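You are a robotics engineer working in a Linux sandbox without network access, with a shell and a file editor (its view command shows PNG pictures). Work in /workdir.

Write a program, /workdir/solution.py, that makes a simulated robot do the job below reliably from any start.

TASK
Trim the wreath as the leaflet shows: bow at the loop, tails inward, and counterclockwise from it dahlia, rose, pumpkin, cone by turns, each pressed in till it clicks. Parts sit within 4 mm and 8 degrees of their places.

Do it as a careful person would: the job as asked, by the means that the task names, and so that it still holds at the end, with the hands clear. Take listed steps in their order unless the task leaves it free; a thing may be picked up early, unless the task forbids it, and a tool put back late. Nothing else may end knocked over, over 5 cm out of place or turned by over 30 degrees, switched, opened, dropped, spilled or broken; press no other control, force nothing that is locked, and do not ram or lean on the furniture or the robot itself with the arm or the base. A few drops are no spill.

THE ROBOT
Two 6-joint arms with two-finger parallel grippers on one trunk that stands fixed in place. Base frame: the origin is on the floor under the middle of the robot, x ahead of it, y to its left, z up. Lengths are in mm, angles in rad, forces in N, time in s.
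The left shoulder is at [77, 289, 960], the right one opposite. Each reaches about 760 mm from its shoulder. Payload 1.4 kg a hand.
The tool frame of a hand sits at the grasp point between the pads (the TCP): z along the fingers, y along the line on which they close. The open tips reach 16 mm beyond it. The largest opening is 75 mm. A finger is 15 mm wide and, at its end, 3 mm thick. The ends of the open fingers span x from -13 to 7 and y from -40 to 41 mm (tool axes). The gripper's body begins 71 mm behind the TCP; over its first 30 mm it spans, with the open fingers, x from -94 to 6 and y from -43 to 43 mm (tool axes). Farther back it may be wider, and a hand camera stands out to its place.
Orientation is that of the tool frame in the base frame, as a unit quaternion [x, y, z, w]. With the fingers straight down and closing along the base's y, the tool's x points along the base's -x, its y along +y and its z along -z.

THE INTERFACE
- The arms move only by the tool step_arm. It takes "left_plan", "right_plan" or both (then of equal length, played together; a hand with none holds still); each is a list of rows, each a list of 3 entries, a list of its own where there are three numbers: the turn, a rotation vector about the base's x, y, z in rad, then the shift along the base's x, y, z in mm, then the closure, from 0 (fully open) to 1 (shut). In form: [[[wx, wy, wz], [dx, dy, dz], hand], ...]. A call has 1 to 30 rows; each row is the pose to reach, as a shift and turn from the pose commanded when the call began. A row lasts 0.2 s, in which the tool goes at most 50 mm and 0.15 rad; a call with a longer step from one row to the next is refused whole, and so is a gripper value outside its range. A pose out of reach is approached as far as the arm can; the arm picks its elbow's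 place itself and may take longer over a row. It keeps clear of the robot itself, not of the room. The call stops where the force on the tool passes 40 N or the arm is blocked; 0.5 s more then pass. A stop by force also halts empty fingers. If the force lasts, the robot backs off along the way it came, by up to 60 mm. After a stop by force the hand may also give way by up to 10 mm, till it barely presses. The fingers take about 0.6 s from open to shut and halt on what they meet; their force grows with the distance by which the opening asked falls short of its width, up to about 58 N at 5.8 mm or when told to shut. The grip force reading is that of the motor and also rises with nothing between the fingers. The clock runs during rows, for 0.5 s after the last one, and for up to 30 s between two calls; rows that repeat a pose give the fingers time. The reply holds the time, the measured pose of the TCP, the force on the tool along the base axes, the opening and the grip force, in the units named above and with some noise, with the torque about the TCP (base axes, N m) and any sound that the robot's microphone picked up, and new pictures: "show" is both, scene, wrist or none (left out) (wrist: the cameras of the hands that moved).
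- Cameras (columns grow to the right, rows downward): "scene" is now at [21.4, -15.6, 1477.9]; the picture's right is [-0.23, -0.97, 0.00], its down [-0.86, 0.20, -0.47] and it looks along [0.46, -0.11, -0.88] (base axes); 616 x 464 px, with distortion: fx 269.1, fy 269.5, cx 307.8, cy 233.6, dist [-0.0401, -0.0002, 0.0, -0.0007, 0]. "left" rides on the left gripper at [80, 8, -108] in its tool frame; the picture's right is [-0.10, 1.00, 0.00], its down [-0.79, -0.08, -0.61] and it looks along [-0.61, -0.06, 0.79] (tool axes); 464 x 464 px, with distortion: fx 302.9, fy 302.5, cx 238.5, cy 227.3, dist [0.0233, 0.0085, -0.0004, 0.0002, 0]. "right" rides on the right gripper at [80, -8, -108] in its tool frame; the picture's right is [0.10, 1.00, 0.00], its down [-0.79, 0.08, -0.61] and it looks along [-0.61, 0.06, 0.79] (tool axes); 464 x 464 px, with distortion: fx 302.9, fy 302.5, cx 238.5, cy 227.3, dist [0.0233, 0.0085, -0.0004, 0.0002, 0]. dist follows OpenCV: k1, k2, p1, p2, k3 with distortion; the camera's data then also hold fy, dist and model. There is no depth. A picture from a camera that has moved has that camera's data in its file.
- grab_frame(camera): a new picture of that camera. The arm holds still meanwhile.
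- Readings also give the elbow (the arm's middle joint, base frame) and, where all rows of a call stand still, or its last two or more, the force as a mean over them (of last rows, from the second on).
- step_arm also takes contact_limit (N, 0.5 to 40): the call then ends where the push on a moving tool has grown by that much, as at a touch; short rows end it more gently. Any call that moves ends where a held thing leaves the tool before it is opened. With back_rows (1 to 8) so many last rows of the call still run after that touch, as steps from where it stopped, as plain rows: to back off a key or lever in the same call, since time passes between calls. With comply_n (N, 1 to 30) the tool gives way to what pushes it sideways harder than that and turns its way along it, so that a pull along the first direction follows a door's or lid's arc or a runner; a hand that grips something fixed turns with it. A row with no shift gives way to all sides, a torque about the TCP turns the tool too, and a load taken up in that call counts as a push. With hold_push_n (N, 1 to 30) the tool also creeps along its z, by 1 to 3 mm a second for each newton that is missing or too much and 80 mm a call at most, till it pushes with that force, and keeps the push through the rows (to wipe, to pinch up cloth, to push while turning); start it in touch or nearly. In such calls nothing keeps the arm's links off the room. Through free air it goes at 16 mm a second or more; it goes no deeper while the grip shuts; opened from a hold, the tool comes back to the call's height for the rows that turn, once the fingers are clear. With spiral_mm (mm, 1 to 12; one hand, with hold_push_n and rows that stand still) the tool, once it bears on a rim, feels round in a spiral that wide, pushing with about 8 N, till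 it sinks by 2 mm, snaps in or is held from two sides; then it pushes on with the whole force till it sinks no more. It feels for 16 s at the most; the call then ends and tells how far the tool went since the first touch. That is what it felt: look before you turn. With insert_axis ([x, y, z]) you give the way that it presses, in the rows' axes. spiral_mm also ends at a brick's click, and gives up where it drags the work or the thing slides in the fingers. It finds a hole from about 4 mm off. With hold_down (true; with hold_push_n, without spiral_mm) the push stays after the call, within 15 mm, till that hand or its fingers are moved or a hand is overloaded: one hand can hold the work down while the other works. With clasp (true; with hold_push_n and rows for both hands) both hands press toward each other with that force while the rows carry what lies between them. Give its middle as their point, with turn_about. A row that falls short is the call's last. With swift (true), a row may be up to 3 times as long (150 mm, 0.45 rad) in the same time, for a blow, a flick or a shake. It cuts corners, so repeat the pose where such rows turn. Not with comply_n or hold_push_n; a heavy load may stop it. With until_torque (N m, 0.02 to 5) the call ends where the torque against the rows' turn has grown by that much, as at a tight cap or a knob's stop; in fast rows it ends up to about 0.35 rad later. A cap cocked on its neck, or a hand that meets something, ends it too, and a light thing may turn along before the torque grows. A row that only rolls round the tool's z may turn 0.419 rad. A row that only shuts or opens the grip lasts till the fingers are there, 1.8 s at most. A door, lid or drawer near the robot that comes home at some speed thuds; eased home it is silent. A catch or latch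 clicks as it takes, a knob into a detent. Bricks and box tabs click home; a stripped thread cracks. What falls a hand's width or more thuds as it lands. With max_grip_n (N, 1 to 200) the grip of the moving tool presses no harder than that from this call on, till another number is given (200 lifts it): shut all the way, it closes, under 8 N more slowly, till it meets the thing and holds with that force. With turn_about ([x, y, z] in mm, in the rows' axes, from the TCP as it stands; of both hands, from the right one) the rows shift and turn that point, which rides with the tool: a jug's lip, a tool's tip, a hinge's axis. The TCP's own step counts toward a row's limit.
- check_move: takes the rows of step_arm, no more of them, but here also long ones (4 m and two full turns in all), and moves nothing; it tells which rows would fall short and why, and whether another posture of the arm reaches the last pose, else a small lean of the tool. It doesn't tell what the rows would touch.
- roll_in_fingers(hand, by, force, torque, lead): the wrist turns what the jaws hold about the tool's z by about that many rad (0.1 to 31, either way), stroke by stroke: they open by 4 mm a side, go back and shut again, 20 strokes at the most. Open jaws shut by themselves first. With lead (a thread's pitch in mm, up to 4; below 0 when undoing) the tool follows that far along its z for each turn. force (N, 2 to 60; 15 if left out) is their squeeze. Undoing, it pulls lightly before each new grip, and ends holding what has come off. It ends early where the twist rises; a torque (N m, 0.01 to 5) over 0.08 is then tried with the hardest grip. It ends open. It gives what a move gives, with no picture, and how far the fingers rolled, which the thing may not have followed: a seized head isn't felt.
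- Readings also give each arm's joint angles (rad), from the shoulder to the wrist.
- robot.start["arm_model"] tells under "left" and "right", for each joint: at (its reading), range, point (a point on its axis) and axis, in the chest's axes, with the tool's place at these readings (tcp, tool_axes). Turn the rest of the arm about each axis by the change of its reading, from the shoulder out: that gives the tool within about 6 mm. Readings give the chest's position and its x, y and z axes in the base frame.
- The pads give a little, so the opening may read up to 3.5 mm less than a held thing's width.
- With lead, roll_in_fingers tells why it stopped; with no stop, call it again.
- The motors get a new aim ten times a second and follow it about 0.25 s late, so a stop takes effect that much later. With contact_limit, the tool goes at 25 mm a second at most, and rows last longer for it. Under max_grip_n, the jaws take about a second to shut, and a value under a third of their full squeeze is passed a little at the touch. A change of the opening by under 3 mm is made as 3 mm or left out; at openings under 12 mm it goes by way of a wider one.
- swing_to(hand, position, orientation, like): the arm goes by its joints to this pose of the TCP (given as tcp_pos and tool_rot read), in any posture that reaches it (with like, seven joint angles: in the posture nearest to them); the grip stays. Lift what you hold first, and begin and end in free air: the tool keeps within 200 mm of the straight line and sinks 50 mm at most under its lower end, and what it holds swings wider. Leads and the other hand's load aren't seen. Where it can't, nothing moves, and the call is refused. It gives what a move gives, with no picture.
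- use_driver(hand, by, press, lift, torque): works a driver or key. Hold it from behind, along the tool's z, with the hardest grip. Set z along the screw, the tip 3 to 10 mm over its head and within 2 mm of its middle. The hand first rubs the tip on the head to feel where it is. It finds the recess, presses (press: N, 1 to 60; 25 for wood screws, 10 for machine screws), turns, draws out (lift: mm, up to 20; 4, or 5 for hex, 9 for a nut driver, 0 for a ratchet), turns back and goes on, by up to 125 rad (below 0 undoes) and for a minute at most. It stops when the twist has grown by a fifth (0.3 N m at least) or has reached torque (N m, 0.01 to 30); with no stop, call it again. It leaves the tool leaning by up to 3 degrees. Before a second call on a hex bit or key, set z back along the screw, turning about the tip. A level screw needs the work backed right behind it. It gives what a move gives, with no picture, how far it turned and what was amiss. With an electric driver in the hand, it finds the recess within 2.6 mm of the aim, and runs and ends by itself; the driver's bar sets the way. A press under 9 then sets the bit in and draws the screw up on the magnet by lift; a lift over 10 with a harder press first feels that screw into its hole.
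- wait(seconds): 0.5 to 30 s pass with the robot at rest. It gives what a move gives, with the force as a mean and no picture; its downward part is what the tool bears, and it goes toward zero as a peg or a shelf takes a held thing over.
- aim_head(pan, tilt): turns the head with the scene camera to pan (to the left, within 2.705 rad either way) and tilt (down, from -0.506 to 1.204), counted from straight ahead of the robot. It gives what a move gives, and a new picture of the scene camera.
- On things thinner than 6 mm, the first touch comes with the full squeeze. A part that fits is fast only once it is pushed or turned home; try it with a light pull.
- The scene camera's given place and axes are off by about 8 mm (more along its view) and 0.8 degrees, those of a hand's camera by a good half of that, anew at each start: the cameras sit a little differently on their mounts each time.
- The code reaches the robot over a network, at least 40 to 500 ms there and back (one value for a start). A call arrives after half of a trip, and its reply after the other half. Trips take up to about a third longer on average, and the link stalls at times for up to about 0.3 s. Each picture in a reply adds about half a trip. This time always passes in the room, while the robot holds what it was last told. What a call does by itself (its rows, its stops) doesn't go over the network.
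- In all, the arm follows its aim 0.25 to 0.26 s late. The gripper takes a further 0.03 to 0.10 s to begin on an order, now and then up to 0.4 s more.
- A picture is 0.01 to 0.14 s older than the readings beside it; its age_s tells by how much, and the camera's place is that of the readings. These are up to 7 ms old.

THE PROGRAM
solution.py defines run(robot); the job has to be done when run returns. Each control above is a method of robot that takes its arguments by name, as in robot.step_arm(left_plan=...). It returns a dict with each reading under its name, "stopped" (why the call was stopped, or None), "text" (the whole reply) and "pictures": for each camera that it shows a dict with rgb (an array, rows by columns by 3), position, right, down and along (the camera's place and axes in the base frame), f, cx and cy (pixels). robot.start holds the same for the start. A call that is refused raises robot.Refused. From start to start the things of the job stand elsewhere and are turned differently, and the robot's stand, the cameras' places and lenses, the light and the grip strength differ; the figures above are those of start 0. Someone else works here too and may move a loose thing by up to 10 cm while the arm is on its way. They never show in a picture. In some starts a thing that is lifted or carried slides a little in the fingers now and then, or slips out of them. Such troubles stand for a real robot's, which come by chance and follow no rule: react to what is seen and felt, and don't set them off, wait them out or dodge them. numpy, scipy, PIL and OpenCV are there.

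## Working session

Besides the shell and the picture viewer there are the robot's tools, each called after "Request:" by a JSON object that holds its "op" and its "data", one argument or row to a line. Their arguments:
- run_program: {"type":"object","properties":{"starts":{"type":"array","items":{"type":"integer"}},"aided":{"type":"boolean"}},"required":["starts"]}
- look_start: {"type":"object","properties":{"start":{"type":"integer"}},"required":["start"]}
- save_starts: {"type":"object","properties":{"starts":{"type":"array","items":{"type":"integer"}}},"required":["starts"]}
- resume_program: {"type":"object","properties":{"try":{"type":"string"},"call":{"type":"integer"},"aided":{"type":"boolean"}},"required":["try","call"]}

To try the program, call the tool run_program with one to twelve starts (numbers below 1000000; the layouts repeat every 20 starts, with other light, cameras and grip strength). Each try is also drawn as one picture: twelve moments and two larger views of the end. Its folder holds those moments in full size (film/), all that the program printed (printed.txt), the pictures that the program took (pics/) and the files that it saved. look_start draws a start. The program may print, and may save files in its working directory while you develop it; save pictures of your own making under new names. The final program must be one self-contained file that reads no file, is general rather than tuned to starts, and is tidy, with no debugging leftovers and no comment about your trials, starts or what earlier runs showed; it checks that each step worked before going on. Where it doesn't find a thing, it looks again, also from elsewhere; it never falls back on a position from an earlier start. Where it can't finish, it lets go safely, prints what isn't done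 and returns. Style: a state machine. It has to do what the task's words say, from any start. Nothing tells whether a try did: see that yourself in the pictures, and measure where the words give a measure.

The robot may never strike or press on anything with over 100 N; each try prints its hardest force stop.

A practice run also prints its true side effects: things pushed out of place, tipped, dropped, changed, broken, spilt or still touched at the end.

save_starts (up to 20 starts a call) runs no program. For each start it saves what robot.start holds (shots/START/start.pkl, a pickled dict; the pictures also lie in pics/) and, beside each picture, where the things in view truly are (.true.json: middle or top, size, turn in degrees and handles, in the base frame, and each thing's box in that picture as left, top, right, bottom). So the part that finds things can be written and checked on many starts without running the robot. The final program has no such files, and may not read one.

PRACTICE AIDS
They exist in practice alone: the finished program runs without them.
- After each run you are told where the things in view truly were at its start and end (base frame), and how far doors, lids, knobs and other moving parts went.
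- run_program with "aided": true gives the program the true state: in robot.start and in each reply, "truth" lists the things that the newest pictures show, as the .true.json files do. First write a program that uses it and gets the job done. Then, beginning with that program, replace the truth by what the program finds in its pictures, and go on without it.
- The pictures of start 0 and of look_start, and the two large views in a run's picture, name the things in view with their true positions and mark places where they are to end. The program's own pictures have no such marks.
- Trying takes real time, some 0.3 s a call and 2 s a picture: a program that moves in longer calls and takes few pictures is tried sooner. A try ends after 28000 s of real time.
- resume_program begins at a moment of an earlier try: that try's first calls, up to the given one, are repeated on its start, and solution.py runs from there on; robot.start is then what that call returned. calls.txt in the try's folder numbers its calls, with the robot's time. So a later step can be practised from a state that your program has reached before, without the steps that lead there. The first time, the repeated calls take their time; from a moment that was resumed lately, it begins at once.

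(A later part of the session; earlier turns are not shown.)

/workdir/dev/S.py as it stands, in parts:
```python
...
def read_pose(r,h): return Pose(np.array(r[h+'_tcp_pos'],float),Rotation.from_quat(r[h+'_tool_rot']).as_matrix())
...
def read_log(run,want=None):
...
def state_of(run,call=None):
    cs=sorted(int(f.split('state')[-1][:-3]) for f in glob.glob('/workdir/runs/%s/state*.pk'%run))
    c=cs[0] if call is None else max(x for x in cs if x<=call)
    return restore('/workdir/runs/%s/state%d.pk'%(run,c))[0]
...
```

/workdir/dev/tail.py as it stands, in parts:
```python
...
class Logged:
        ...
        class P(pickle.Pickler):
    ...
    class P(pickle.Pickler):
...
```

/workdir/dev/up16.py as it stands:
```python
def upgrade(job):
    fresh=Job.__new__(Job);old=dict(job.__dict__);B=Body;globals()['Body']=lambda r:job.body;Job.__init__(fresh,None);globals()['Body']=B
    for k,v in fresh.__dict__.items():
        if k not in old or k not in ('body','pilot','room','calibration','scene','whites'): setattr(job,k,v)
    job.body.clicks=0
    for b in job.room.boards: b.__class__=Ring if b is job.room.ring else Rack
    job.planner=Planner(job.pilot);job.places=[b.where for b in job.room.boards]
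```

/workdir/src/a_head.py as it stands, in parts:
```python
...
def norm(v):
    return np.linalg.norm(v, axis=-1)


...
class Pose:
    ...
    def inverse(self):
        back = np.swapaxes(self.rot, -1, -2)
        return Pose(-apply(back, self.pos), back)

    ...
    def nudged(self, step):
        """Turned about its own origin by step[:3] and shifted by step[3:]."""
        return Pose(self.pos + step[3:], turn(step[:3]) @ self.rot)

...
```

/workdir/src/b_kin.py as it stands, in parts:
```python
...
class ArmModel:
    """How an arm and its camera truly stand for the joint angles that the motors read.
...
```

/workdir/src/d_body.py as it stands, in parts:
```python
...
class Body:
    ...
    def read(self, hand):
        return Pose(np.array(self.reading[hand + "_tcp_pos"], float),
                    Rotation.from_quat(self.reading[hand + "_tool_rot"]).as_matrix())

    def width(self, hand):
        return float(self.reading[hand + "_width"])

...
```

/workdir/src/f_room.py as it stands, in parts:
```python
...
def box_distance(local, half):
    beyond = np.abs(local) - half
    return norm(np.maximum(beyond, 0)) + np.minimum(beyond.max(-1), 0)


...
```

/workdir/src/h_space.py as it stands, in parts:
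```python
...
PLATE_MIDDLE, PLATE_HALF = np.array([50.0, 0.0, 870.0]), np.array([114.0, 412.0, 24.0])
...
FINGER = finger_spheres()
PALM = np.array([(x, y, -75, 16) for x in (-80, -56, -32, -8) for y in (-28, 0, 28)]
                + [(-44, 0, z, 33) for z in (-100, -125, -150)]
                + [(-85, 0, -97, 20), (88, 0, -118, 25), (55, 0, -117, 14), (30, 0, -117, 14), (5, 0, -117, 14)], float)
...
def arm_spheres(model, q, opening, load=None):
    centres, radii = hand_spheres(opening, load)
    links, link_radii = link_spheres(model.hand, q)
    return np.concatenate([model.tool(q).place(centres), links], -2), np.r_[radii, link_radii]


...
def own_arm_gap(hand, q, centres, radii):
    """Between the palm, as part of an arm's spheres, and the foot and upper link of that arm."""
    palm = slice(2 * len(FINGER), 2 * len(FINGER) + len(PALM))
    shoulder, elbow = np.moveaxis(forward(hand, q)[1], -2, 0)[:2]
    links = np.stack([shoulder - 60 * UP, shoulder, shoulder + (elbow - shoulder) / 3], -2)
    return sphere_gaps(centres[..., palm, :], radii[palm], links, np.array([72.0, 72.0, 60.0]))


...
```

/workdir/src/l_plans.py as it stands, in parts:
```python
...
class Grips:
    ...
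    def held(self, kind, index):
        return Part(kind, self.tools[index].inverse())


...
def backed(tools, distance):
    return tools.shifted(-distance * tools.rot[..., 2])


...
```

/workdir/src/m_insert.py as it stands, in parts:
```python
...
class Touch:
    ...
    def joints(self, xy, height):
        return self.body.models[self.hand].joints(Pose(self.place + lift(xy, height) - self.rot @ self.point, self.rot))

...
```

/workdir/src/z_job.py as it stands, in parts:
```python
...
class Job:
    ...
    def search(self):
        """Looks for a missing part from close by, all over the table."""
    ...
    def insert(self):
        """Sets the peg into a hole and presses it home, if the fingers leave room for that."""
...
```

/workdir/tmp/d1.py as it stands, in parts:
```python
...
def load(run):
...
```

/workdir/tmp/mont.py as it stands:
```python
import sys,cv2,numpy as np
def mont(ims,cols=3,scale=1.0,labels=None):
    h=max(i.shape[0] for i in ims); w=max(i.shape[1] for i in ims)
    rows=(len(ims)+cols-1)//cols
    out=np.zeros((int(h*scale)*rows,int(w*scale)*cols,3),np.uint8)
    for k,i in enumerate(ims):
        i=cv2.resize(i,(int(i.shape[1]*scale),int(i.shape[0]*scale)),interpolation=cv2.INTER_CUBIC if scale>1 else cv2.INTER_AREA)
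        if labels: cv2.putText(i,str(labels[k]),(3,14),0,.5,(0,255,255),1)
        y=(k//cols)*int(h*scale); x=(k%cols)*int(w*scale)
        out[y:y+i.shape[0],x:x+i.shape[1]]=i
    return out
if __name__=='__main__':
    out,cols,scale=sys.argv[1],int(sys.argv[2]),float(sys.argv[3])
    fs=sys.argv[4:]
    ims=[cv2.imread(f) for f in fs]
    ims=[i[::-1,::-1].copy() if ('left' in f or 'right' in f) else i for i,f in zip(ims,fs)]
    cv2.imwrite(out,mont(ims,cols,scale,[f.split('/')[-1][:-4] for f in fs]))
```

View /workdir/tmp/m.png

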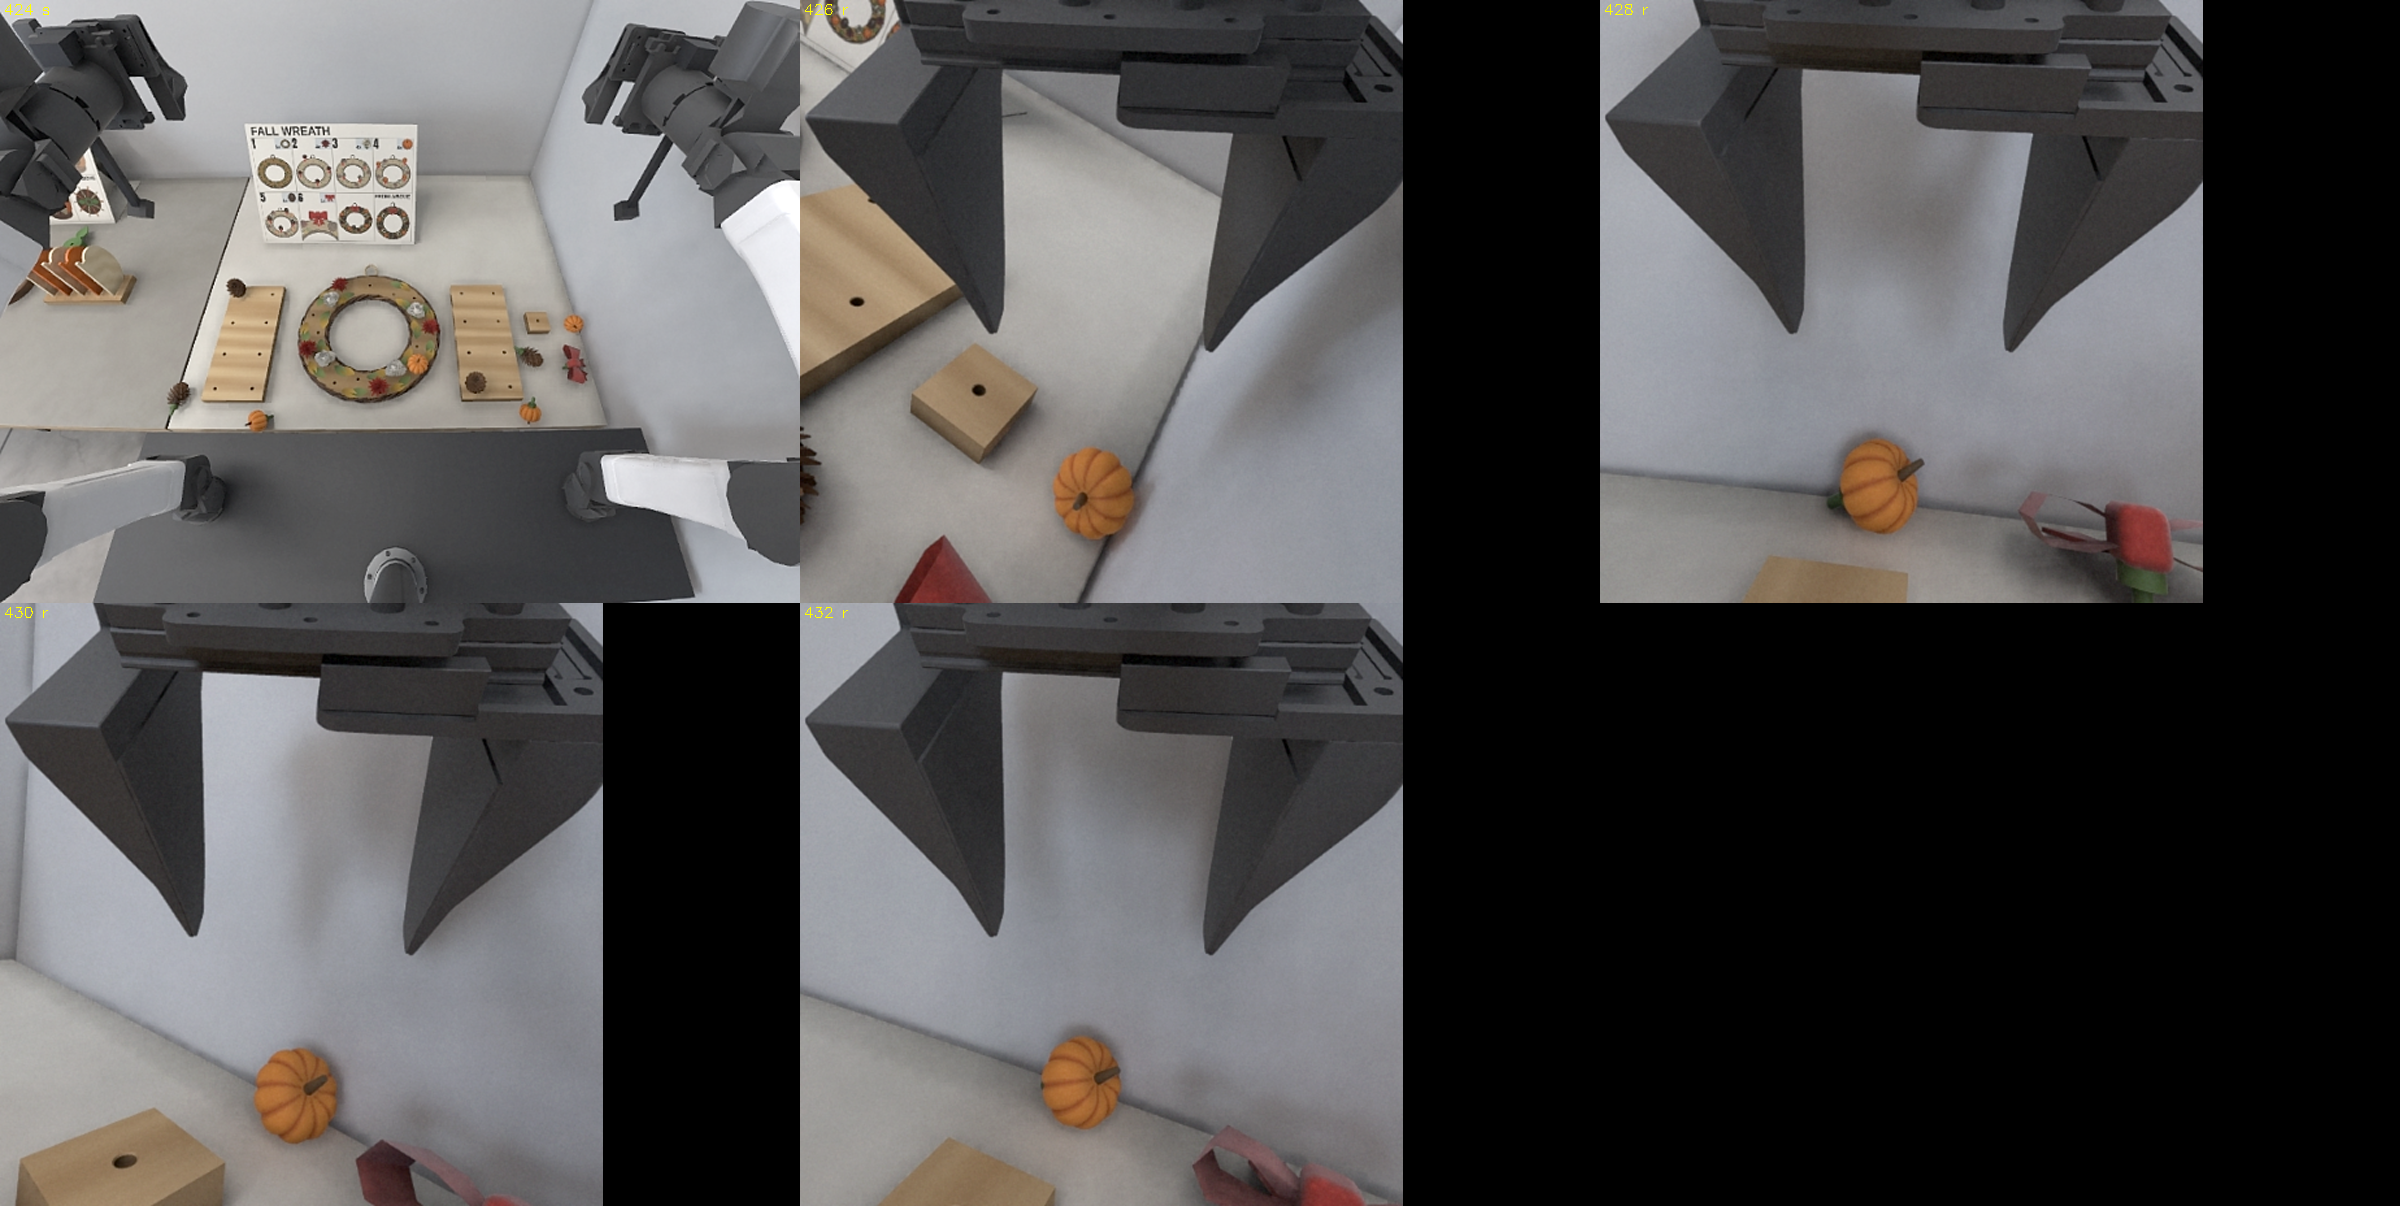

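```bash
cd /workdir; grep -h "out of reach," runs/021_start*/dev.txt runs/020*/dev.txt runs/019*/dev.txt | cut -c1-420 | head -30; grep -h -A1 "^GRASP" runs/021_start1/dev.txt | grep -B1 "#102[0-9]" | cut -c1-200;  grep -h -A1 "^GRASP" runs/021_start14/dev.txt | grep -B1 "#4[34][0-9]" | cut -c1-200;  grep -h -A1 "^GRASP" runs/021_start3/dev.txt | grep -B1 "#54[0-9]" | cut -c1-200
```

```text
   #1028 r  5 [ -2.    0.1 -87.5] -> [ 260.4 -219.6  812.6] F [ 0.1 -0.2  0.1] w 52.1 0.0 t 1976.2 ["right hand out of reach, approached as far as the arm can: row 3 (row 3: the arm would meet the robot's body; short by 9.0 mm and 0.0 rad)"]
   #1029 r  4 [ -1.3  -0.  -43.5] -> [ 260.4 -219.7  812.6] F [0.  0.  0.3] w 52.1 0.1 t 1977.2 ["right hand out of reach, approached as far as the arm can: row 1 (row 1: the arm would meet the robot's body; short by 11.0 mm and 0.0 rad)"]
   #1030 r  4 [ -1.3  -0.  -43.5] -> [ 260.4 -219.7  812.6] F [-0.7  0.7  0.1] w 52.1 0.1 t 1978.2 ["right hand out of reach, approached as far as the arm can: row 1 (row 1: the arm would meet the robot's body; short by 11.0 mm and 0.0 rad)"]
   #443 l  6 [-13.8  -3.8 -92.2] -> [215.9 279.9 826.3] F [ 0.4  1.  -0.3] w 61.0 0.1 t 795.0 ["left hand out of reach, approached as far as the arm can: row 3 (row 3: the arm would meet the robot's body; short by 15.0 mm and 0.0 rad)"]
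   #444 l  5 [ -9.8  -1.6 -60.9] -> [215.9 279.9 826.3] F [0.1 0.  0.1] w 61.0 0.1 t 795.8 ["left hand out of reach, approached as far as the arm can: row 1 (row 1: the arm would meet the robot's body; short by 13.0 mm and 0.0 rad)"]
   #445 l  5 [ -9.8  -1.6 -60.9] -> [215.8 279.9 826.3] F [-0.6 -0.7  0.1] w 61.0 0.1 t 796.6 ["left hand out of reach, approached as far as the arm can: row 1 (row 1: the arm would meet the robot's body; short by 13.0 mm and 0.0 rad)"]
   #1093 r  2 [-5.7 -3.6 34.2] -> [520.9  56.7 850. ] F [-7.7 -4.1 -1.4] w 21.1 59.9 t 2221.0 ["right hand out of reach, approached as far as the arm can: row 1 (row 1: the arm can't take that pose from this posture; short by 18.0 mm and 0.0 rad)"]
   #1105 r  10 [ 1.2 42.9  5.7] -> [484.1 121.9 959.9] F [-1.  -1.6 -0.4] w 21.1 59.8 t 2247.1 ["right hand out of reach, approached as far as the arm can: row 7 (row 7: the arm can't take that pose from this posture; short by 30.0 mm and 0.052 rad)"]
   #1119 r  9 [-2.4 41.2 -0.4] -> [491.7 116.5 933.8] F [ 0.8  0.4 -0.9] w 21.1 59.7 t 2275.2 ["right hand out of reach, approached as far as the arm can: row 7 (row 7: the arm can't take that pose from this posture; short by 44.0 mm and 0.07 rad)"]
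   #549 l  6 [-30.7  14.4 -93.9] -> [223.3 254.6 798.3] F [ 0.1 -0.4  0.5] w 51.6 0.0 t 1169.1 ["left hand out of reach, approached as far as the arm can: row 5 (row 5: the arm would meet the robot's body; short by 11.0 mm and 0.0 rad)"]
   #550 l  3 [ -9.8   4.  -29.1] -> [223.3 254.6 798.3] F [-0.1 -0.5  0. ] w 51.6 0.1 t 1170.1 ["left hand out of reach, approached as far as the arm can: row 1 (row 1: the arm would meet the robot's body; short by 11.0 mm and 0.0 rad)"]
   #551 l  3 [ -9.8   4.  -29.1] -> [223.2 254.6 798.3] F [0.3 0.3 0.2] w 51.6 0.2 t 1171.1 ["left hand out of reach, approached as far as the arm can: row 1 (row 1: the arm would meet the robot's body; short by 11.0 mm and 0.0 rad)"]
GRASP right cost 1.32 [ 263.1 -233.2  765.9] z [ -0.   0. -10.] open 52.00 axis in hand [10.  -0.   0.9]
   #1025 r  2 [0. 0. 0.] -> [ 249.2 -283.8  859.6] F [ 0.1 -0.3 -0.1] w 52.1 0.0 t 1970.3 
GRASP left cost 1.36 [211.8 289.7 765.2] z [-1.1 -2.3 -9.7] open 61.00 axis in hand [-6.5  4.3 -6.3]
   #440 l  2 [0. 0. 0.] -> [220.5 364.7 889.1] F [-0.9  0.3  0.9] w 61.0 0.1 t 787.5 
GRASP left cost 2.52 [216.  263.7 766. ] z [-3.1  1.5 -9.4] open 52.00 axis in hand [-5.5 -1.5  8.2]
   #546 l  2 [0. 0. 0.] -> [217.1 278.7 868.3] F [-0.1  0.4 -0.7] w 51.6 0.0 t 1164.1 
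```

```bash
cd /workdir; cat > tmp/a1.py <<'E'
import sys;sys.path.insert(0,'dev')
from S import *
for run,c,h in (('021_start1',1029,'right'),('021_start14',444,'left'),('021_start3',550,'left')):
    L=read_log(run,[]);r=L[c][2];P=read_pose(r,h);j=state_of(run,c)
    m=ArmModel(h,j.body.models[h].given_mount);m.errors=0*m.errors
    k=L[c][1][h+'_plan'][0]
    for name,T in (('stop',P),('row1',P.nudged(np.r_[k[0],k[1]]))):
        q=inverse(h,T)
        for nm,mm in (('nominal',m),('true',j.body.models[h])):
            ce,ra=arm_spheres(mm,q,r[h+'_width'])
            d=box_distance(ce-PLATE_MIDDLE,PLATE_HALF)-ra;i=d.argmin()
            print(run,name,nm,d[i].round(1),ce[i],ra[i],i-2*len(FINGER),'own',own_arm_gap(h,q,ce,ra).round(1))
    print(P.pos,P.rot.round(2).tolist())
for run,c,h in (('021_start14',1093,'right'),('021_start14',1105,'right'),('021_start14',1119,'right')):
    L=read_log(run,[]);P=read_pose(L[c-1][2] if h+'_tcp_pos' in L[c-1][2] else L[c-2][2],h)
    print(c,'from',inverse(h,P),'to',inverse(h,read_pose(L[c][2],h)))
    for k in L[c][1][h+'_plan']: print('    ',inverse(h,P.nudged(np.r_[k[0],k[1]])))
E
python3 tmp/a1.py; python3 -c "
import pickle;s=pickle.load(open('/workdir/shots/0/start.pkl','rb'));print([j['range'] for j in s['arm_model']['right']['joints']] if 'joints' in s['arm_model']['right'] else s['arm_model']['right'])"
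```

```text
021_start1 stop nominal 2.9 [ 178.86 -185.96  866.96] 12.0 -45 own 65.7
021_start1 stop true 9.0 [ 185.03 -196.9   866.22] 12.0 -45 own 65.1
021_start1 row1 nominal 2.8 [ 178.83 -185.81  856.09] 12.0 -45 own 67.2
021_start1 row1 true 9.1 [ 185.11 -196.82  855.43] 12.0 -45 own 66.7
[ 260.4 -219.7  812.6] [[0.63, -0.78, 0.06], [-0.78, -0.63, 0.05], [-0.0, -0.08, -1.0]]
021_start14 stop nominal -8.3 [167.67 360.58 873.89] 12.0 -45 own 27.7
021_start14 stop true -4.2 [171.76 373.08 871.62] 12.0 -45 own 32.6
021_start14 row1 nominal -9.9 [166.05 360.41 861.64] 12.0 -45 own 27.1
021_start14 row1 true -5.7 [170.25 372.85 859.29] 12.0 -45 own 32.1
[215.9 279.9 826.3] [[0.2, -0.97, -0.15], [-0.96, -0.16, -0.23], [0.2, 0.19, -0.96]]
021_start3 stop nominal -1.4 [174.61 191.94 864.83] 12.0 -4 own 61.5
021_start3 stop true 2.4 [178.44 195.04 861.28] 12.0 -4 own 61.0
021_start3 row1 nominal -4.5 [171.46 193.19 855.06] 12.0 -4 own 60.0
021_start3 row1 true -0.6 [175.36 196.3  851.5 ] 12.0 -4 own 59.8
[223.3 254.6 798.3] [[0.47, 0.82, -0.33], [0.88, -0.43, 0.18], [0.01, -0.38, -0.93]]
1093 from [ 0.55  1.25  0.44  1.09  0.96 -0.93] to [ 0.55  1.25  0.43  1.09  0.96 -0.93]
     [ 0.55  1.3   0.25  1.21  0.96 -0.93]
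     [ 0.55  1.25  0.3   1.23  0.96 -0.93]
1105 from [ 0.48  1.04  0.74  0.91  0.95 -1.  ] to [ 0.64  1.11  0.36  1.09  0.85 -0.86]
     [ 0.53  1.04  0.67  0.95  0.92 -0.97]
     [ 0.57  1.04  0.59  0.99  0.89 -0.93]
     [ 0.62  1.03  0.52  1.03  0.86 -0.89]
     [ 0.66  1.03  0.45  1.07  0.83 -0.86]
     [ 0.69  1.04  0.38  1.1   0.82 -0.83]
     [ 0.65  1.11  0.34  1.11  0.85 -0.85]
     [ 0.62  1.17  0.3   1.11  0.89 -0.87]
     [ 0.58  1.23  0.28  1.11  0.93 -0.9 ]
     [ 0.55  1.26  0.3   1.08  0.96 -0.92]
     [ 0.55  1.26  0.3   1.08  0.96 -0.92]
1119 from [ 0.49  1.05  0.7   0.91  0.96 -0.98] to [ 0.64  1.15  0.38  1.07  0.89 -0.86]
     [ 0.54  1.05  0.63  0.96  0.93 -0.94]
     [ 0.59  1.05  0.55  1.    0.9  -0.9 ]
     [ 0.64  1.05  0.48  1.05  0.87 -0.86]
     [ 0.69  1.05  0.41  1.09  0.84 -0.83]
     [ 0.68  1.1   0.35  1.1   0.86 -0.83]
     [ 0.64  1.17  0.3   1.11  0.9  -0.86]
     [ 0.6   1.23  0.28  1.09  0.94 -0.88]
     [ 0.56  1.25  0.33  1.05  0.98 -0.9 ]
     [ 0.56  1.25  0.33  1.05  0.98 -0.9 ]
{'at': [-0.67928, 0.08639, 0.0, 1.82195, 1.23011, 1.58022, -0.68068], 'range': [[-2.58309, 3.01942], [-1.53589, 2.05949], [0.0, 0.0], [0.03491, 3.05433], [-1.53589, 1.53589], [0.03491, 3.10669], [-2.05949, 2.05949]], 'point': [[60.0, -300.0, -40.9], [75.6, -312.5, 0.0], [75.6, -312.5, 0.0], [93.3, -326.9, 263.0], [288.6, -484.6, 238.5], [319.5, -509.6, 164.6], [288.7, -485.1, 129.2]], 'axis': [[0.0, 0.0, 1.0], [0.6283, 0.778, 0.0], [0.0, 0.0, 0.0], [0.6283, 0.778, 0.0], [0.6283, 0.778, 0.0], [-0.778, 0.6283, -0.0032], [-0.0034, -0.0093, -1.0]], 'slides': [False, False, False, False, False, False, False], 'tcp': [244.2, -486.3, -1.6], 'tool_axes': [[-1.0, -0.0014, 0.0034], [-0.0014, 1.0, -0.0093], [-0.0034, -0.0093, -1.0]]}
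```

```bash
cd /workdir; awk '/== hand_over #52/{p=1} p{print; n++} n>16{exit}' runs/021_start14/dev.txt | cut -c1-200; awk '/== hand_over #76/{p=1} p{print; n++} n>12{exit}' runs/021_start14/dev.txt | cut -c1-200; sed -n 48,56p runs/021_start13/dev.txt | cut -c1-200; for c in 504 523 921; do awk "/== hand_over #$c/{p=1} p{print; n++} n>12{exit}" runs/021_start13/dev.txt | cut -c1-200; done;  awk '/== hand_over #627/{p=1} p{print; n++} n>14{exit}' runs/021_start3/dev.txt | cut -c1-200
```

```text
== hand_over #528 t 973.40 cpu 168 mb 520 08:27:34
PASS left cost 0.22 width 41.00 axis in taker [-4.2  0.  -9.1] giver z [ 1.2 -9.3 -3.4] taker z [ 9.2  3.4 -2.1]
   #529 r  14 [  93.5 -305.4  317.3] -> [ 488.4 -296.9 1263.1] F [0.6 0.3 1.2] w 75.0 0.0 t 979.4 
   #530 l  15 [-56.5  -2.5  22. ] -> [357.6  59.6 925. ] F [ 0.1 -0.6  0.2] w 41.1 59.7 t 983.0 
   #531 r  2 [0. 0. 0.] -> [ 488.5 -298.9 1264.6] F [-0.8 -0.3  0.3] w 55.0 0.0 t 984.2 
SETBACK the right hand didn't get through 
== recover #531 t 984.20 cpu 168 mb 520 08:27:45
   #532 wait {'seconds': 0.5}
   #533 l  18 [127.7 240.9 340.7] -> [ 485.2  301.7 1264.1] F [-0.1 -0.4  0.2] w 41.0 59.6 t 989.6 
   #534 r  2 [0. 0. 0.] -> [ 488.3 -298.5 1263.6] F [ 1.5  0.  -0.1] w 75.0 0.1 t 990.8 
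   #535 grab_frame {'camera': 'scene'}
== inspect #535 t 990.80 cpu 170 mb 520 08:27:57
   #536 l  12 [ -70.7 -237.1 -362.9] -> [416.5  62.8 903.3] F [ 0.3  1.1 -0.6] w 41.0 59.4 t 996.3 
   #537 grab_frame {'camera': 'left'}
   #538 r  22 [ -77.6  294.3 -292.1] -> [411.2  -4.6 976.5] F [ 1.4  0.5 -0.2] w 75.0 0.1 t 1002.0 
   #539 grab_frame {'camera': 'right'}
INSPECT left w 41.00 middle [ 1.9 -0.5  5.3] axis [ 9.8 -1.8  0.5] tip moved [-0.3 -0.8  0.7] score 1301.16 head 0.63 stem 43.78 doubt 0.71 0.88
== hand_over #763 t 1528.60 cpu 355 mb 607 08:42:17
PASS right cost 1.42 width 41.00 axis in taker [5.  0.  8.7] giver z [-1.   9.3 -3.4] taker z [ 9.8  0.  -1.9]
   #764 l  15 [121.5 216.4 361.2] -> [ 485.3  300.4 1263.3] F [-0.5 -1.  -1.4] w 74.6 0.1 t 1536.7 
   #765 r  14 [-69.2  -7.5  16.9] -> [344.9  66.3 935.6] F [ 0.2  0.1 -0.3] w 41.3 60.0 t 1540.1 
   #766 l  2 [0. 0. 0.] -> [ 485.6  300.5 1264.2] F [-0.6 -0.6 -1.1] w 54.6 0.0 t 1541.3 
SETBACK the left hand didn't get through 
== recover #766 t 1541.30 cpu 356 mb 607 08:42:32
   #767 wait {'seconds': 0.5}
   #768 l  2 [0. 0. 0.] -> [ 485.5  300.8 1264.2] F [-0.3 -0.7  0.3] w 74.6 0.1 t 1543.6 
   #769 r  18 [ 140.6 -366.8  330. ] -> [ 487.  -296.7 1263.4] F [ 0.8 -0.4  0.1] w 41.3 59.9 t 1547.8 
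   #770 grab_frame {'camera': 'scene'}
== inspect #770 t 1547.80 cpu 358 mb 607 08:42:45
   #771 r  14 [ -74.2  369.7 -346.9] -> [411.5  70.2 920.2] F [-1.1  0.   0.2] w 41.3 59.6 t 1553.6 
== choose #43 t 82.50 cpu 14 mb 213 08:06:51
   #44 grab_frame {'camera': 'scene'}
spots [([712.0, -320.0], 0.89), ([545.0, -394.0], 0.89), ([379.0, -349.0], 0.85), ([542.0, 282.0], 0.74)]
== examine #44 t 82.50 cpu 18 mb 213 08:07:06
   #45 r  12 [ 172.6  -34.5 -414.4] -> [ 656.8 -337.6  850.4] F [ 0.1 -0.7 -0.5] w 74.9 0.0 t 92.9 
   #46 r  2 [ 2.4 -3.1  2. ] -> [ 660.4 -340.5  854.7] F [ 1.1 -1.4  0.2] w 74.9 0.1 t 94.0 
SETBACK the right hand didn't get through 
== recover #46 t 94.00 cpu 18 mb 213 08:07:12
   #47 wait {'seconds': 0.5}
== hand_over #504 t 963.60 cpu 133 mb 505 08:27:10
PASS right cost 1.24 width 41.00 axis in taker [-4.2  0.  -9.1] giver z [ 1.3  7.5 -6.4] taker z [ 8.9 -1.2 -4.4]
   #505 l  15 [-67.3 262.5 332.4] -> [ 483.7  297.  1263.9] F [-0.8 -0.5 -0.5] w 74.9 0.0 t 970.1 
   #506 r  13 [-59.9   0.2  29.3] -> [453.8 -34.5 933. ] F [ 0.6 -0.6  0.4] w 41.3 58.1 t 973.5 
   #507 l  2 [0. 0. 0.] -> [ 484.3  297.7 1262.8] F [ 0.  -0.3 -0.1] w 55.0 0.1 t 974.9 
   #508 l  12 [ -94.1 -326.5 -297.5] -> [389.3 -28.9 969.5] F [0.5 0.2 0.3] w 55.0 0.1 t 978.0 
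   #509 l  1 [ 0.3 -0.3 -4.2] -> [389.2 -29.2 965.6] F [-0.1 -0.3  0.7] w 55.0 0.1 t 979.0 
   #510 l  5 [ 49.9  -6.2 -23.3] -> [430.7 -41.9 946.9] F [-5.2  2.2  3.2] w 55.0 0.1 t 980.7 
   #511 l  1 [ 9.6  7.8 -4.6] -> [436.5 -41.9 944.8] F [-7.3  2.3  4.3] w 55.0 0.0 t 981.7 
   #512 l  1 [ 3.8  7.8 -2.5] -> [439.7 -38.4 942.9] F [-6.9  1.1  3.1] w 55.0 0.3 t 982.6 
   #513 l  4 [-49.4   7.   22.9] -> [403.8 -14.7 954.9] F [ 1.3 -0.8  0. ] w 55.0 0.1 t 984.2 
SETBACK the hands met 
== recover #513 t 984.20 cpu 133 mb 505 08:27:35
== hand_over #523 t 1005.90 cpu 139 mb 505 08:28:11
PASS right cost 1.37 width 41.00 axis in taker [-4.2  0.  -9.1] giver z [ 1.3  7.5 -6.4] taker z [ 8.9 -1.2 -4.4]
   #524 l  15 [-67.5 259.6 335.5] -> [ 482.7  298.8 1266.6] F [-0.5 -1.1  0.4] w 74.9 0.0 t 1012.5 
   #525 r  13 [-57.9   0.8  30.6] -> [454.6 -34.1 928.2] F [ 1.7 -0.1 -0.7] w 41.3 57.3 t 1016.0 
   #526 l  2 [0. 0. 0.] -> [ 482.8  299.2 1266.5] F [-0.4 -0.2  0.1] w 55.0 0.1 t 1017.3 
   #527 l  12 [ -91.1 -328.4 -305.7] -> [392.  -31.9 961.9] F [-0.3  0.1  0.4] w 55.0 0.0 t 1020.5 
   #528 l  1 [-0.9  2.8 -1.1] -> [391.2 -28.9 958.7] F [-0.1  0.6  0. ] w 55.0 0.1 t 1021.5 
   #529 l  5 [ 49.7  -5.9 -21.3] -> [433.  -40.2 944.2] F [-5.7  0.7  3.7] w 55.0 0.1 t 1023.2 
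   #530 l  1 [ 8.5  6.1 -6.8] -> [438.2 -41.2 942.3] F [-6.2  0.5  4.6] w 55.0 0.7 t 1024.1 
   #531 l  1 [ 3.3  7.1 -4.9] -> [440.6 -40.8 940.6] F [-8.   1.7  3.9] w 55.0 0.3 t 1025.1 
   #532 l  4 [-49.3   7.6  23. ] -> [405.6 -13.2 949.1] F [ 0.8 -0.9 -0.4] w 55.0 0.0 t 1026.6 
SETBACK the hands met 
== recover #532 t 1026.60 cpu 139 mb 505 08:28:32
== hand_over #921 t 1790.00 cpu 235 mb 588 08:48:57
PASS right cost 2.21 width 53.00 axis in taker [-7.1  0.  -7.1] giver z [ 1.7  9.9 -0. ] taker z [ 5.9 -0.2 -8. ]
   #922 l  16 [ 88.5 341.8 318. ] -> [ 486.3  298.9 1263.9] F [-0.3  0.2 -2.1] w 74.9 0.0 t 1797.7 
   #923 r  19 [ 3.5 -1.2 -7.2] -> [515.7 -35.9 897.9] F [ 0.4  0.  -1.2] w 35.9 57.5 t 1802.3 
   #924 l  2 [0. 0. 0.] -> [ 485.9  298.8 1265.6] F [ 0.7 -0.1 -0.6] w 67.1 0.0 t 1803.5 
   #925 l  20 [   3.7 -343.6 -245.7] -> [ 488.4  -46.9 1023.6] F [-1.   0.9 -1. ] w 67.1 0.1 t 1808.2 
   #926 l  1 [ 0.6  1.2 -3.7] -> [ 489.7  -45.7 1021.2] F [ 1.1 -0.1  1.4] w 67.1 0.0 t 1809.2 
   #927 l  5 [ 33.1   0.5 -45. ] -> [520.8 -43.7 973.7] F [-0.8  0.7 -0.5] w 67.1 0.0 t 1810.9 
   #928 l  1 [ 2.  -1.4  2.5] -> [523.2 -46.  977.4] F [-0.9  2.2 -1.2] w 67.1 0.0 t 1811.9 
   #929 l  1 [-0.4  0.9 -1.2] -> [524.7 -43.6 972. ] F [ 0.5 -1.1  0. ] w 67.1 0.0 t 1812.8 
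   #930 l  4 [-32.3   1.1  43.9] -> [ 493.6  -43.6 1014.1] F [ 0.2 -0.2  0.3] w 67.1 0.1 t 1814.3 
SETBACK the hands met 
== recover #930 t 1814.30 cpu 236 mb 588 08:49:24
== hand_over #627 t 1331.20 cpu 215 mb 621 08:38:04
PASS right cost 0.92 width 41.00 axis in taker [-4.2  0.  -9.1] giver z [ 3.6  8.7 -3.4] taker z [ 1.7 -7.6 -6.3]
   #628 l  15 [123.6 255.8 348. ] -> [ 484.5  300.6 1266.5] F [ 0.  -0.8  0. ] w 74.6 0.1 t 1337.9 
   #629 r  7 [-0.9 -1.2  1.4] -> [409.   21.7 908.9] F [-0.9 -0.2  0.2] w 40.2 58.2 t 1340.0 
   #630 l  2 [0. 0. 0.] -> [ 484.4  300.4 1266.6] F [ 0.1 -0.7 -0.4] w 54.6 0.1 t 1341.5 
   #631 l  12 [ -81.1 -233.  -328.8] -> [405.8  68.  938.8] F [1.2 0.8 0.2] w 54.6 0.1 t 1344.7 
   #632 l  1 [-2.9 -1.7 -1. ] -> [400.4  66.3 935.3] F [ 0.   0.5 -0.4] w 54.6 0.1 t 1345.6 
   #633 l  5 [ 11.8 -41.5 -32.2] -> [412.3  34.5 907.9] F [-0.7  5.6  1.7] w 54.4 0.0 t 1347.4 
   #634 l  1 [-0.2 -9.7 -4.8] -> [414.4  28.3 903.4] F [-0.6  8.6  3.3] w 54.4 0.0 t 1348.4 
   #635 l  1 [-2.3 -3.5 -0.3] -> [414.4  27.5 902. ] F [-0.1  8.3  3.6] w 54.2 0.0 t 1349.3 
   #636 l  2 [0. 0. 0.] -> [414.7  21.9 901.2] F [0.  4.2 3.3] w 3.2 58.2 t 1351.2 
   #637 l  2 [0. 0. 0.] -> [411.   13.5 898.7] F [0.  0.3 0.3] w 54.8 0.1 t 1352.7 
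   #638 l  4 [-9.  42.1 34.2] -> [402.   53.2 930.6] F [ 0.  -0.8  0. ] w 54.8 0.1 t 1354.3 
SETBACK the fingers missed the pumpkin 
== recover #638 t 1354.30 cpu 215 mb 621 08:38:37
```

```bash
cd /workdir; cat > tmp/p1.py <<'E'
import sys;sys.path.insert(0,'dev')
from S import *
import re
def name(i):
    F=len(FINGER)
    return 'fing%s'%FINGER[i%F,[0,2]].round() if i<2*F else 'palm%s'%PALM[i-2*F,:3] if i<2*F+len(PALM) else 'link%d'%(i-2*F-len(PALM))
for d in sorted(glob.glob('runs/021_*')+glob.glob('runs/020_*')):
    run=d.split('/')[1];T=open(d+'/dev.txt').read()
    for m in re.finditer(r'== hand_over #(\d+).*?\n(.*?)(?===)',T,re.S):
        c=int(m.group(1));j=state_of(run,c);tool,g=j.handover;giver=j.hand;held=j.pilot.loads[giver]
        fs=[norm(np.array(x.split(),float)) for x in re.findall(r'#\d+ %s .*?F \[(.*?)\]'%g.hand[0],m.group(2))]
        res=re.search('SETBACK (.*)',m.group(2))
        if res and 'through' in res.group(1): continue
        M=j.body.models;best=(99,)
        for back in (0,6,12,20,30,45):
            a,ra=arm_spheres(M[giver],M[giver].joints(tool),j.body.width(giver));b,rb=arm_spheres(M[g.hand],M[g.hand].joints(backed(g.tool,back)),g.opening)
            D=norm(a[:,None]-b)-ra[:,None]-rb;i,k=np.unravel_index(D.argmin(),D.shape)
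            if D.min()<best[0]: best=(D.min(),back,name(i),name(k))
            if back==0:
                F=2*len(FINGER);D2=D.copy();D2[:F,:F]=99;i,k=np.unravel_index(D2.argmin(),D.shape);second='%.0f %s %s'%(D2.min(),name(i),name(k))
        print(run[4:],c,held.kind.name,'w%.0f->%.0f'%(j.body.width(giver),g.width),'Fmax %.0f'%max(fs[2:]+[0]),'gap %.1f at %d %s %s'%best,'|',second,res.group(1) if res else '')
E
python3 tmp/p1.py
```

```text
start10 62 bow w36->21 Fmax 2 gap 13.2 at 0 fing[-6. 14.] fing[-6. 14.] | 23 palm[-80.  28. -75.] fing[-78. -57.] 
start10 79 bow w21->53 Fmax 2 gap 23.3 at 0 fing[  1. -30.] fing[-6. 14.] | 46 palm[ -8. -28. -75.] fing[-6. 14.] 
start10 94 bow w52->21 Fmax 2 gap 16.7 at 0 fing[-1. 14.] fing[  2. -20.] | 49 fing[-6. 14.] palm[ -8. -28. -75.] 
start10 109 bow w21->53 Fmax 1 gap 23.7 at 0 fing[  1. -30.] fing[-6. 14.] | 47 palm[ -8. -28. -75.] fing[-6. 14.] 
start10 126 bow w52->21 Fmax 2 gap 16.6 at 0 fing[-1. 14.] fing[  2. -20.] | 49 fing[-6. 14.] palm[ -8. -28. -75.] 
start10 168 bow w36->53 Fmax 2 gap 3.5 at 0 fing[-78. -57.] fing[-78. -57.] | 14 palm[-80. -28. -75.] fing[-78. -57.] 
start11 56 bow w36->37 Fmax 1 gap 13.1 at 0 link1 palm[  88.    0. -118.] | 13 link1 palm[  88.    0. -118.] 
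start11 73 bow w36->21 Fmax 2 gap 13.0 at 0 fing[ 5. 14.] fing[-16.   1.] | 46 palm[  88.    0. -118.] palm[-85.   0. -97.] 
start11 89 bow w21->53 Fmax 2 gap 28.4 at 30 fing[ 4. 10.] fing[ 5. 14.] | 29 fing[ 5. 14.] palm[ -8.   0. -75.] 
start11 104 bow w52->21 Fmax 2 gap 16.7 at 0 fing[ 4. -5.] fing[-16.   1.] | 26 palm[ -8.   0. -75.] fing[-6. 14.] 
start11 119 bow w21->53 Fmax 1 gap 25.8 at 20 fing[-16.   1.] fing[ 4. 10.] | 34 fing[-6. 14.] palm[ -8.   0. -75.] 
start11 159 bow w52->21 Fmax 2 gap 20.7 at 0 fing[ 5. 14.] fing[  3. -12.] | 59 fing[ 5. 14.] palm[ -8. -28. -75.] 
start15 57 bow w36->37 Fmax 2 gap 19.8 at 0 palm[  88.    0. -118.] fing[-53. -42.] | 20 palm[  88.    0. -118.] fing[-53. -42.] 
start3 59 bow w38->37 Fmax 1 gap 36.2 at 0 fing[-78. -57.] fing[-78. -57.] | 43 fing[-78. -57.] palm[-80. -28. -75.] 
start3 76 bow w36->21 Fmax 2 gap 13.1 at 0 fing[-6. 14.] fing[-6. 14.] | 43 palm[-80.  28. -75.] fing[-78. -57.] 
start3 93 bow w24->37 Fmax 1 gap 24.2 at 0 fing[-6. 14.] fing[ 5. 14.] | 27 palm[-80.   0. -75.] palm[  88.    0. -118.] 
start3 110 bow w36->21 Fmax 2 gap 17.4 at 0 fing[ 5. 14.] fing[-6. 14.] | 31 palm[  88.    0. -118.] palm[-80.   0. -75.] 
start3 127 bow w25->37 Fmax 1 gap 23.3 at 0 fing[-6. 14.] fing[ 5. 14.] | 29 palm[-80.   0. -75.] palm[  88.    0. -118.] 
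start3 172 bow w22->53 Fmax 2 gap 29.4 at 0 fing[  3. -12.] fing[-6. 14.] | 44 palm[ -8.  28. -75.] fing[-40. -30.] 
start3 189 bow w51->21 Fmax 2 gap 15.8 at 0 fing[-6. 14.] fing[ 4. -5.] | 38 fing[-53. -42.] palm[ -8.  28. -75.] 
start3 204 bow w21->53 Fmax 2 gap 28.3 at 0 fing[  1. -30.] fing[-16.   1.] | 34 palm[ -8.  28. -75.] fing[-53. -42.] 
start3 220 bow w52->21 Fmax 2 gap 18.6 at 0 fing[-9. 10.] fing[  3. -12.] | 32 fing[-53. -42.] palm[ -8.  28. -75.] 
start1 367 rose w42->38 Fmax 1 gap 4.1 at 0 fing[  1. -30.] fing[  2. -20.] | 10 palm[  88.    0. -118.] link1 
start1 984 cone w42->41 Fmax 2 gap 7.7 at 0 fing[  1. -30.] fing[-16.   1.] | 31 palm[ -8.   0. -75.] fing[-1.  1.] 
start1 1051 cone w43->41 Fmax 1 gap 8.0 at 0 fing[-21.  -5.] fing[ 4. -5.] | 41 palm[ -8.   0. -75.] fing[ 5. 14.] 
start1 1117 cone w37->41 Fmax 2 gap 6.0 at 0 fing[  1. -30.] fing[4. 1.] | 30 palm[ -8.   0. -75.] fing[-12.   6.] 
start1 1133 cone w40->41 Fmax 2 gap 12.0 at 0 fing[-16.   1.] fing[-6. 14.] | 42 fing[ 5. 14.] palm[ -8.   0. -75.] 
start1 1228 bow w22->37 Fmax 2 gap 12.5 at 0 fing[-26. -12.] fing[-6. 14.] | 57 palm[-32. -28. -75.] fing[-6. 14.] 
start1 1245 bow w36->53 Fmax 2 gap 8.0 at 0 fing[4. 1.] fing[-6. 14.] | 59 palm[ -8. -28. -75.] fing[ 5. 14.] 
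start10 484 pumpkin w41->41 Fmax 2 gap 12.5 at 0 fing[-21.  -5.] fing[4. 6.] | 51 palm[-32.   0. -75.] fing[ 5. 14.] 
start10 583 cone w38->41 Fmax 2 gap 7.6 at 0 fing[  1. -30.] fing[4. 1.] | 29 palm[ -8.   0. -75.] fing[-6. 14.] 
start10 599 cone w41->41 Fmax 3 gap 9.0 at 0 fing[-21.  -5.] fing[-6. 14.] | 39 fing[ 5. 14.] palm[ -8.   0. -75.] 
start10 818 bow w37->15 Fmax 1 gap 21.5 at 0 fing[ 4. -5.] fing[ 5. 14.] | 23 palm[  88.    0. -118.] fing[-78. -57.] 
start10 835 bow w14->53 Fmax 1 gap 10.0 at 0 fing[-32. -20.] fing[ 5. 14.] | 51 palm[-56.  28. -75.] fing[ 5. 14.] 
start13 504 pumpkin w41->41 Fmax 9 gap 0.8 at 0 fing[  2. -20.] fing[  3. -12.] | 16 palm[ -8.  28. -75.] fing[-53. -42.] the hands met 
start13 523 pumpkin w41->41 Fmax 9 gap 0.5 at 0 fing[  1. -30.] fing[  2. -20.] | 15 palm[ -8.  28. -75.] fing[-53. -42.] the hands met 
start13 542 pumpkin w41->41 Fmax 3 gap 1.4 at 0 fing[  2. -20.] fing[  3. -12.] | 14 palm[ -8.  28. -75.] fing[-53. -42.] 
start13 652 pumpkin w41->41 Fmax 1 gap -0.0 at 45 palm[  88.    0. -118.] fing[-52. -57.] | 14 palm[ -8.  28. -75.] fing[ -1. -42.] 
start13 761 cone w37->41 Fmax 3 gap 7.1 at 0 fing[  2. -20.] fing[-6. 14.] | 32 palm[ -8.   0. -75.] fing[ 5. 14.] 
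start13 818 cone w41->41 Fmax 1 gap 6.2 at 0 fing[-26. -12.] fing[-16.   1.] | 34 palm[ -8.   0. -75.] fing[ 5. 14.] 
start13 872 cone w41->41 Fmax 1 gap 6.3 at 0 fing[-26. -12.] fing[-16.   1.] | 31 palm[ -8.   0. -75.] fing[ 5. 14.] 
start13 921 bow w36->53 Fmax 3 gap 7.0 at 0 fing[-1. 14.] fing[-9. 10.] | 22 fing[-78. -57.] palm[-80. -28. -75.] the hands met 
start13 939 bow w36->53 Fmax 4 gap 5.9 at 0 fing[-1. 14.] fing[-9. 10.] | 21 fing[-78. -57.] palm[-80. -28. -75.] 
start14 466 pumpkin w41->41 Fmax 3 gap 17.0 at 20 fing[-6. 14.] fing[ 4. 10.] | 46 fing[ 5. 14.] palm[ -8.   0. -75.] 
start14 982 cone w37->15 Fmax 2 gap 20.4 at 0 fing[  2. -20.] fing[-16.   1.] | 43 palm[  88.    0. -118.] palm[ -8.  28. -75.] 
start14 1001 cone w15->41 Fmax 1 gap 19.5 at 0 fing[-12.   6.] fing[ 5. 14.] | 78 palm[-32. -28. -75.] fing[ 5. 14.] 
start14 1053 bow w37->37 Fmax 2 gap 21.7 at 0 fing[-53. -42.] fing[ 5. 14.] | 30 palm[-80.   0. -75.] fing[-6. 14.] 
start14 1070 bow w36->21 Fmax 2 gap 9.6 at 0 fing[ 5. 14.] fing[  3. -12.] | 24 fing[-78. -57.] palm[  88.    0. -118.] 
start3 197 dahlia w43->46 Fmax 2 gap 9.3 at 0 fing[  1. -30.] fing[-16.   1.] | 27 palm[  88.    0. -118.] link1 
start3 215 dahlia w46->46 Fmax 2 gap 16.3 at 20 fing[-6. 14.] fing[4. 6.] | 43 fing[ 5. 14.] palm[ -8.   0. -75.] 
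start3 441 rose w37->38 Fmax 2 gap 10.0 at 0 fing[-16.   1.] fing[4. 6.] | 55 palm[-32.   0. -75.] fing[ 5. 14.] 
start3 490 pumpkin w41->41 Fmax 1 gap 5.9 at 0 fing[-26. -12.] fing[  3. -12.] | 36 palm[ -8.   0. -75.] fing[ 5. 14.] 
start3 506 pumpkin w41->41 Fmax 3 gap 15.9 at 0 fing[-12.   6.] fing[-6. 14.] | 43 fing[ 5. 14.] palm[ -8.   0. -75.] 
start3 572 pumpkin w40->41 Fmax 2 gap 9.1 at 0 fing[  3. -12.] fing[ 4. -5.] | 38 palm[ -8.   0. -75.] fing[ 5. 14.] 
start3 627 pumpkin w40->41 Fmax 9 gap 1.8 at 6 fing[-32. -20.] fing[  2. -20.] | 32 palm[ -8.   0. -75.] fing[ 5. 14.] the fingers missed the pumpkin 
start3 647 pumpkin w40->15 Fmax 2 gap 15.7 at 0 fing[  3. -12.] fing[ 5. 14.] | 30 palm[  88.    0. -118.] palm[ -8. -28. -75.] 
start3 664 pumpkin w14->41 Fmax 3 gap 19.9 at 0 fing[-12.   6.] fing[ 5. 14.] | 73 fing[-6. 14.] palm[ -8.   0. -75.] 
start3 723 pumpkin w41->41 Fmax 2 gap 10.3 at 0 fing[  3. -12.] fing[-6. 14.] | 45 palm[ -8.   0. -75.] fing[ 5. 14.] 
start3 990 bow w37->53 Fmax 1 gap 10.9 at 0 fing[-6. 14.] fing[-9. 10.] | 22 fing[-78. -57.] palm[-80.  28. -75.] 
start8 186 dahlia w45->46 Fmax 1 gap 13.5 at 0 fing[  1. -30.] fing[ 4. 10.] | 31 palm[ -8.   0. -75.] fing[-6. 14.] 
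start8 203 dahlia w43->46 Fmax 2 gap 17.6 at 0 fing[-16.   1.] fing[-6. 14.] | 47 fing[ 5. 14.] palm[ -8.   0. -75.] 
start8 584 pumpkin w42->41 Fmax 2 gap 10.4 at 6 fing[-21.  -5.] fing[ 4. -5.] | 39 fing[-6. 14.] palm[ -8.   0. -75.] 
start8 866 cone w39->15 Fmax 2 gap 17.6 at 0 fing[-16.   1.] fing[-1. 14.] | 62 fing[-53. -42.] palm[ -8. -28. -75.] 
start8 906 cone w37->15 Fmax 2 gap 20.8 at 0 fing[-16.   1.] fing[ 5. 14.] | 61 fing[-53. -42.] palm[ -8.  28. -75.] 
start8 923 cone w14->41 Fmax 2 gap 23.9 at 0 fing[ 5. 14.] fing[ 5. 14.] | 67 palm[  88.    0. -118.] palm[  88.    0. -118.] 
start8 1014 cone w40->41 Fmax 2 gap 6.8 at 0 fing[  1. -30.] fing[ 4. -5.] | 25 palm[ -8.   0. -75.] fing[-6.  1.] 
start8 1031 cone w41->41 Fmax 2 gap 9.8 at 12 fing[-9. 10.] fing[4. 1.] | 41 fing[ 5. 14.] palm[ -8.   0. -75.] 
start8 1091 cone w37->15 Fmax 2 gap 17.5 at 0 fing[  2. -20.] fing[-9. 10.] | 22 palm[  88.    0. -118.] palm[ -8. -28. -75.] 
start8 1108 cone w14->41 Fmax 2 gap 25.1 at 0 fing[-12.   6.] fing[ 5. 14.] | 83 palm[-32.   0. -75.] fing[ 5. 14.] 
start8 1195 bow w30->53 Fmax 4 gap 21.3 at 0 fing[ -1. -42.] fing[-32. -20.] | 27 palm[ -8.  28. -75.] fing[-53. -42.] the bow has slipped out of the fingers 
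start8 1227 bow w36->15 Fmax 1 gap 19.1 at 0 fing[ 5. 14.] fing[ 5. 14.] | 86 fing[ 5. 14.] palm[ -8.  28. -75.] 
start8 1243 bow w14->53 Fmax 2 gap 20.4 at 0 fing[-32. -20.] fing[ 5. 14.] | 59 palm[-56.  28. -75.] fing[ 5. 14.] 
```

```bash
cd /workdir; awk '/== examine #567/{p=1} p{print; n++} /== choose #10[0-9][0-9]/{if(p)exit}' runs/021_start1/dev.txt | grep -v "^   #" | cut -c1-200 | head -90
```

```text
(no output)
```

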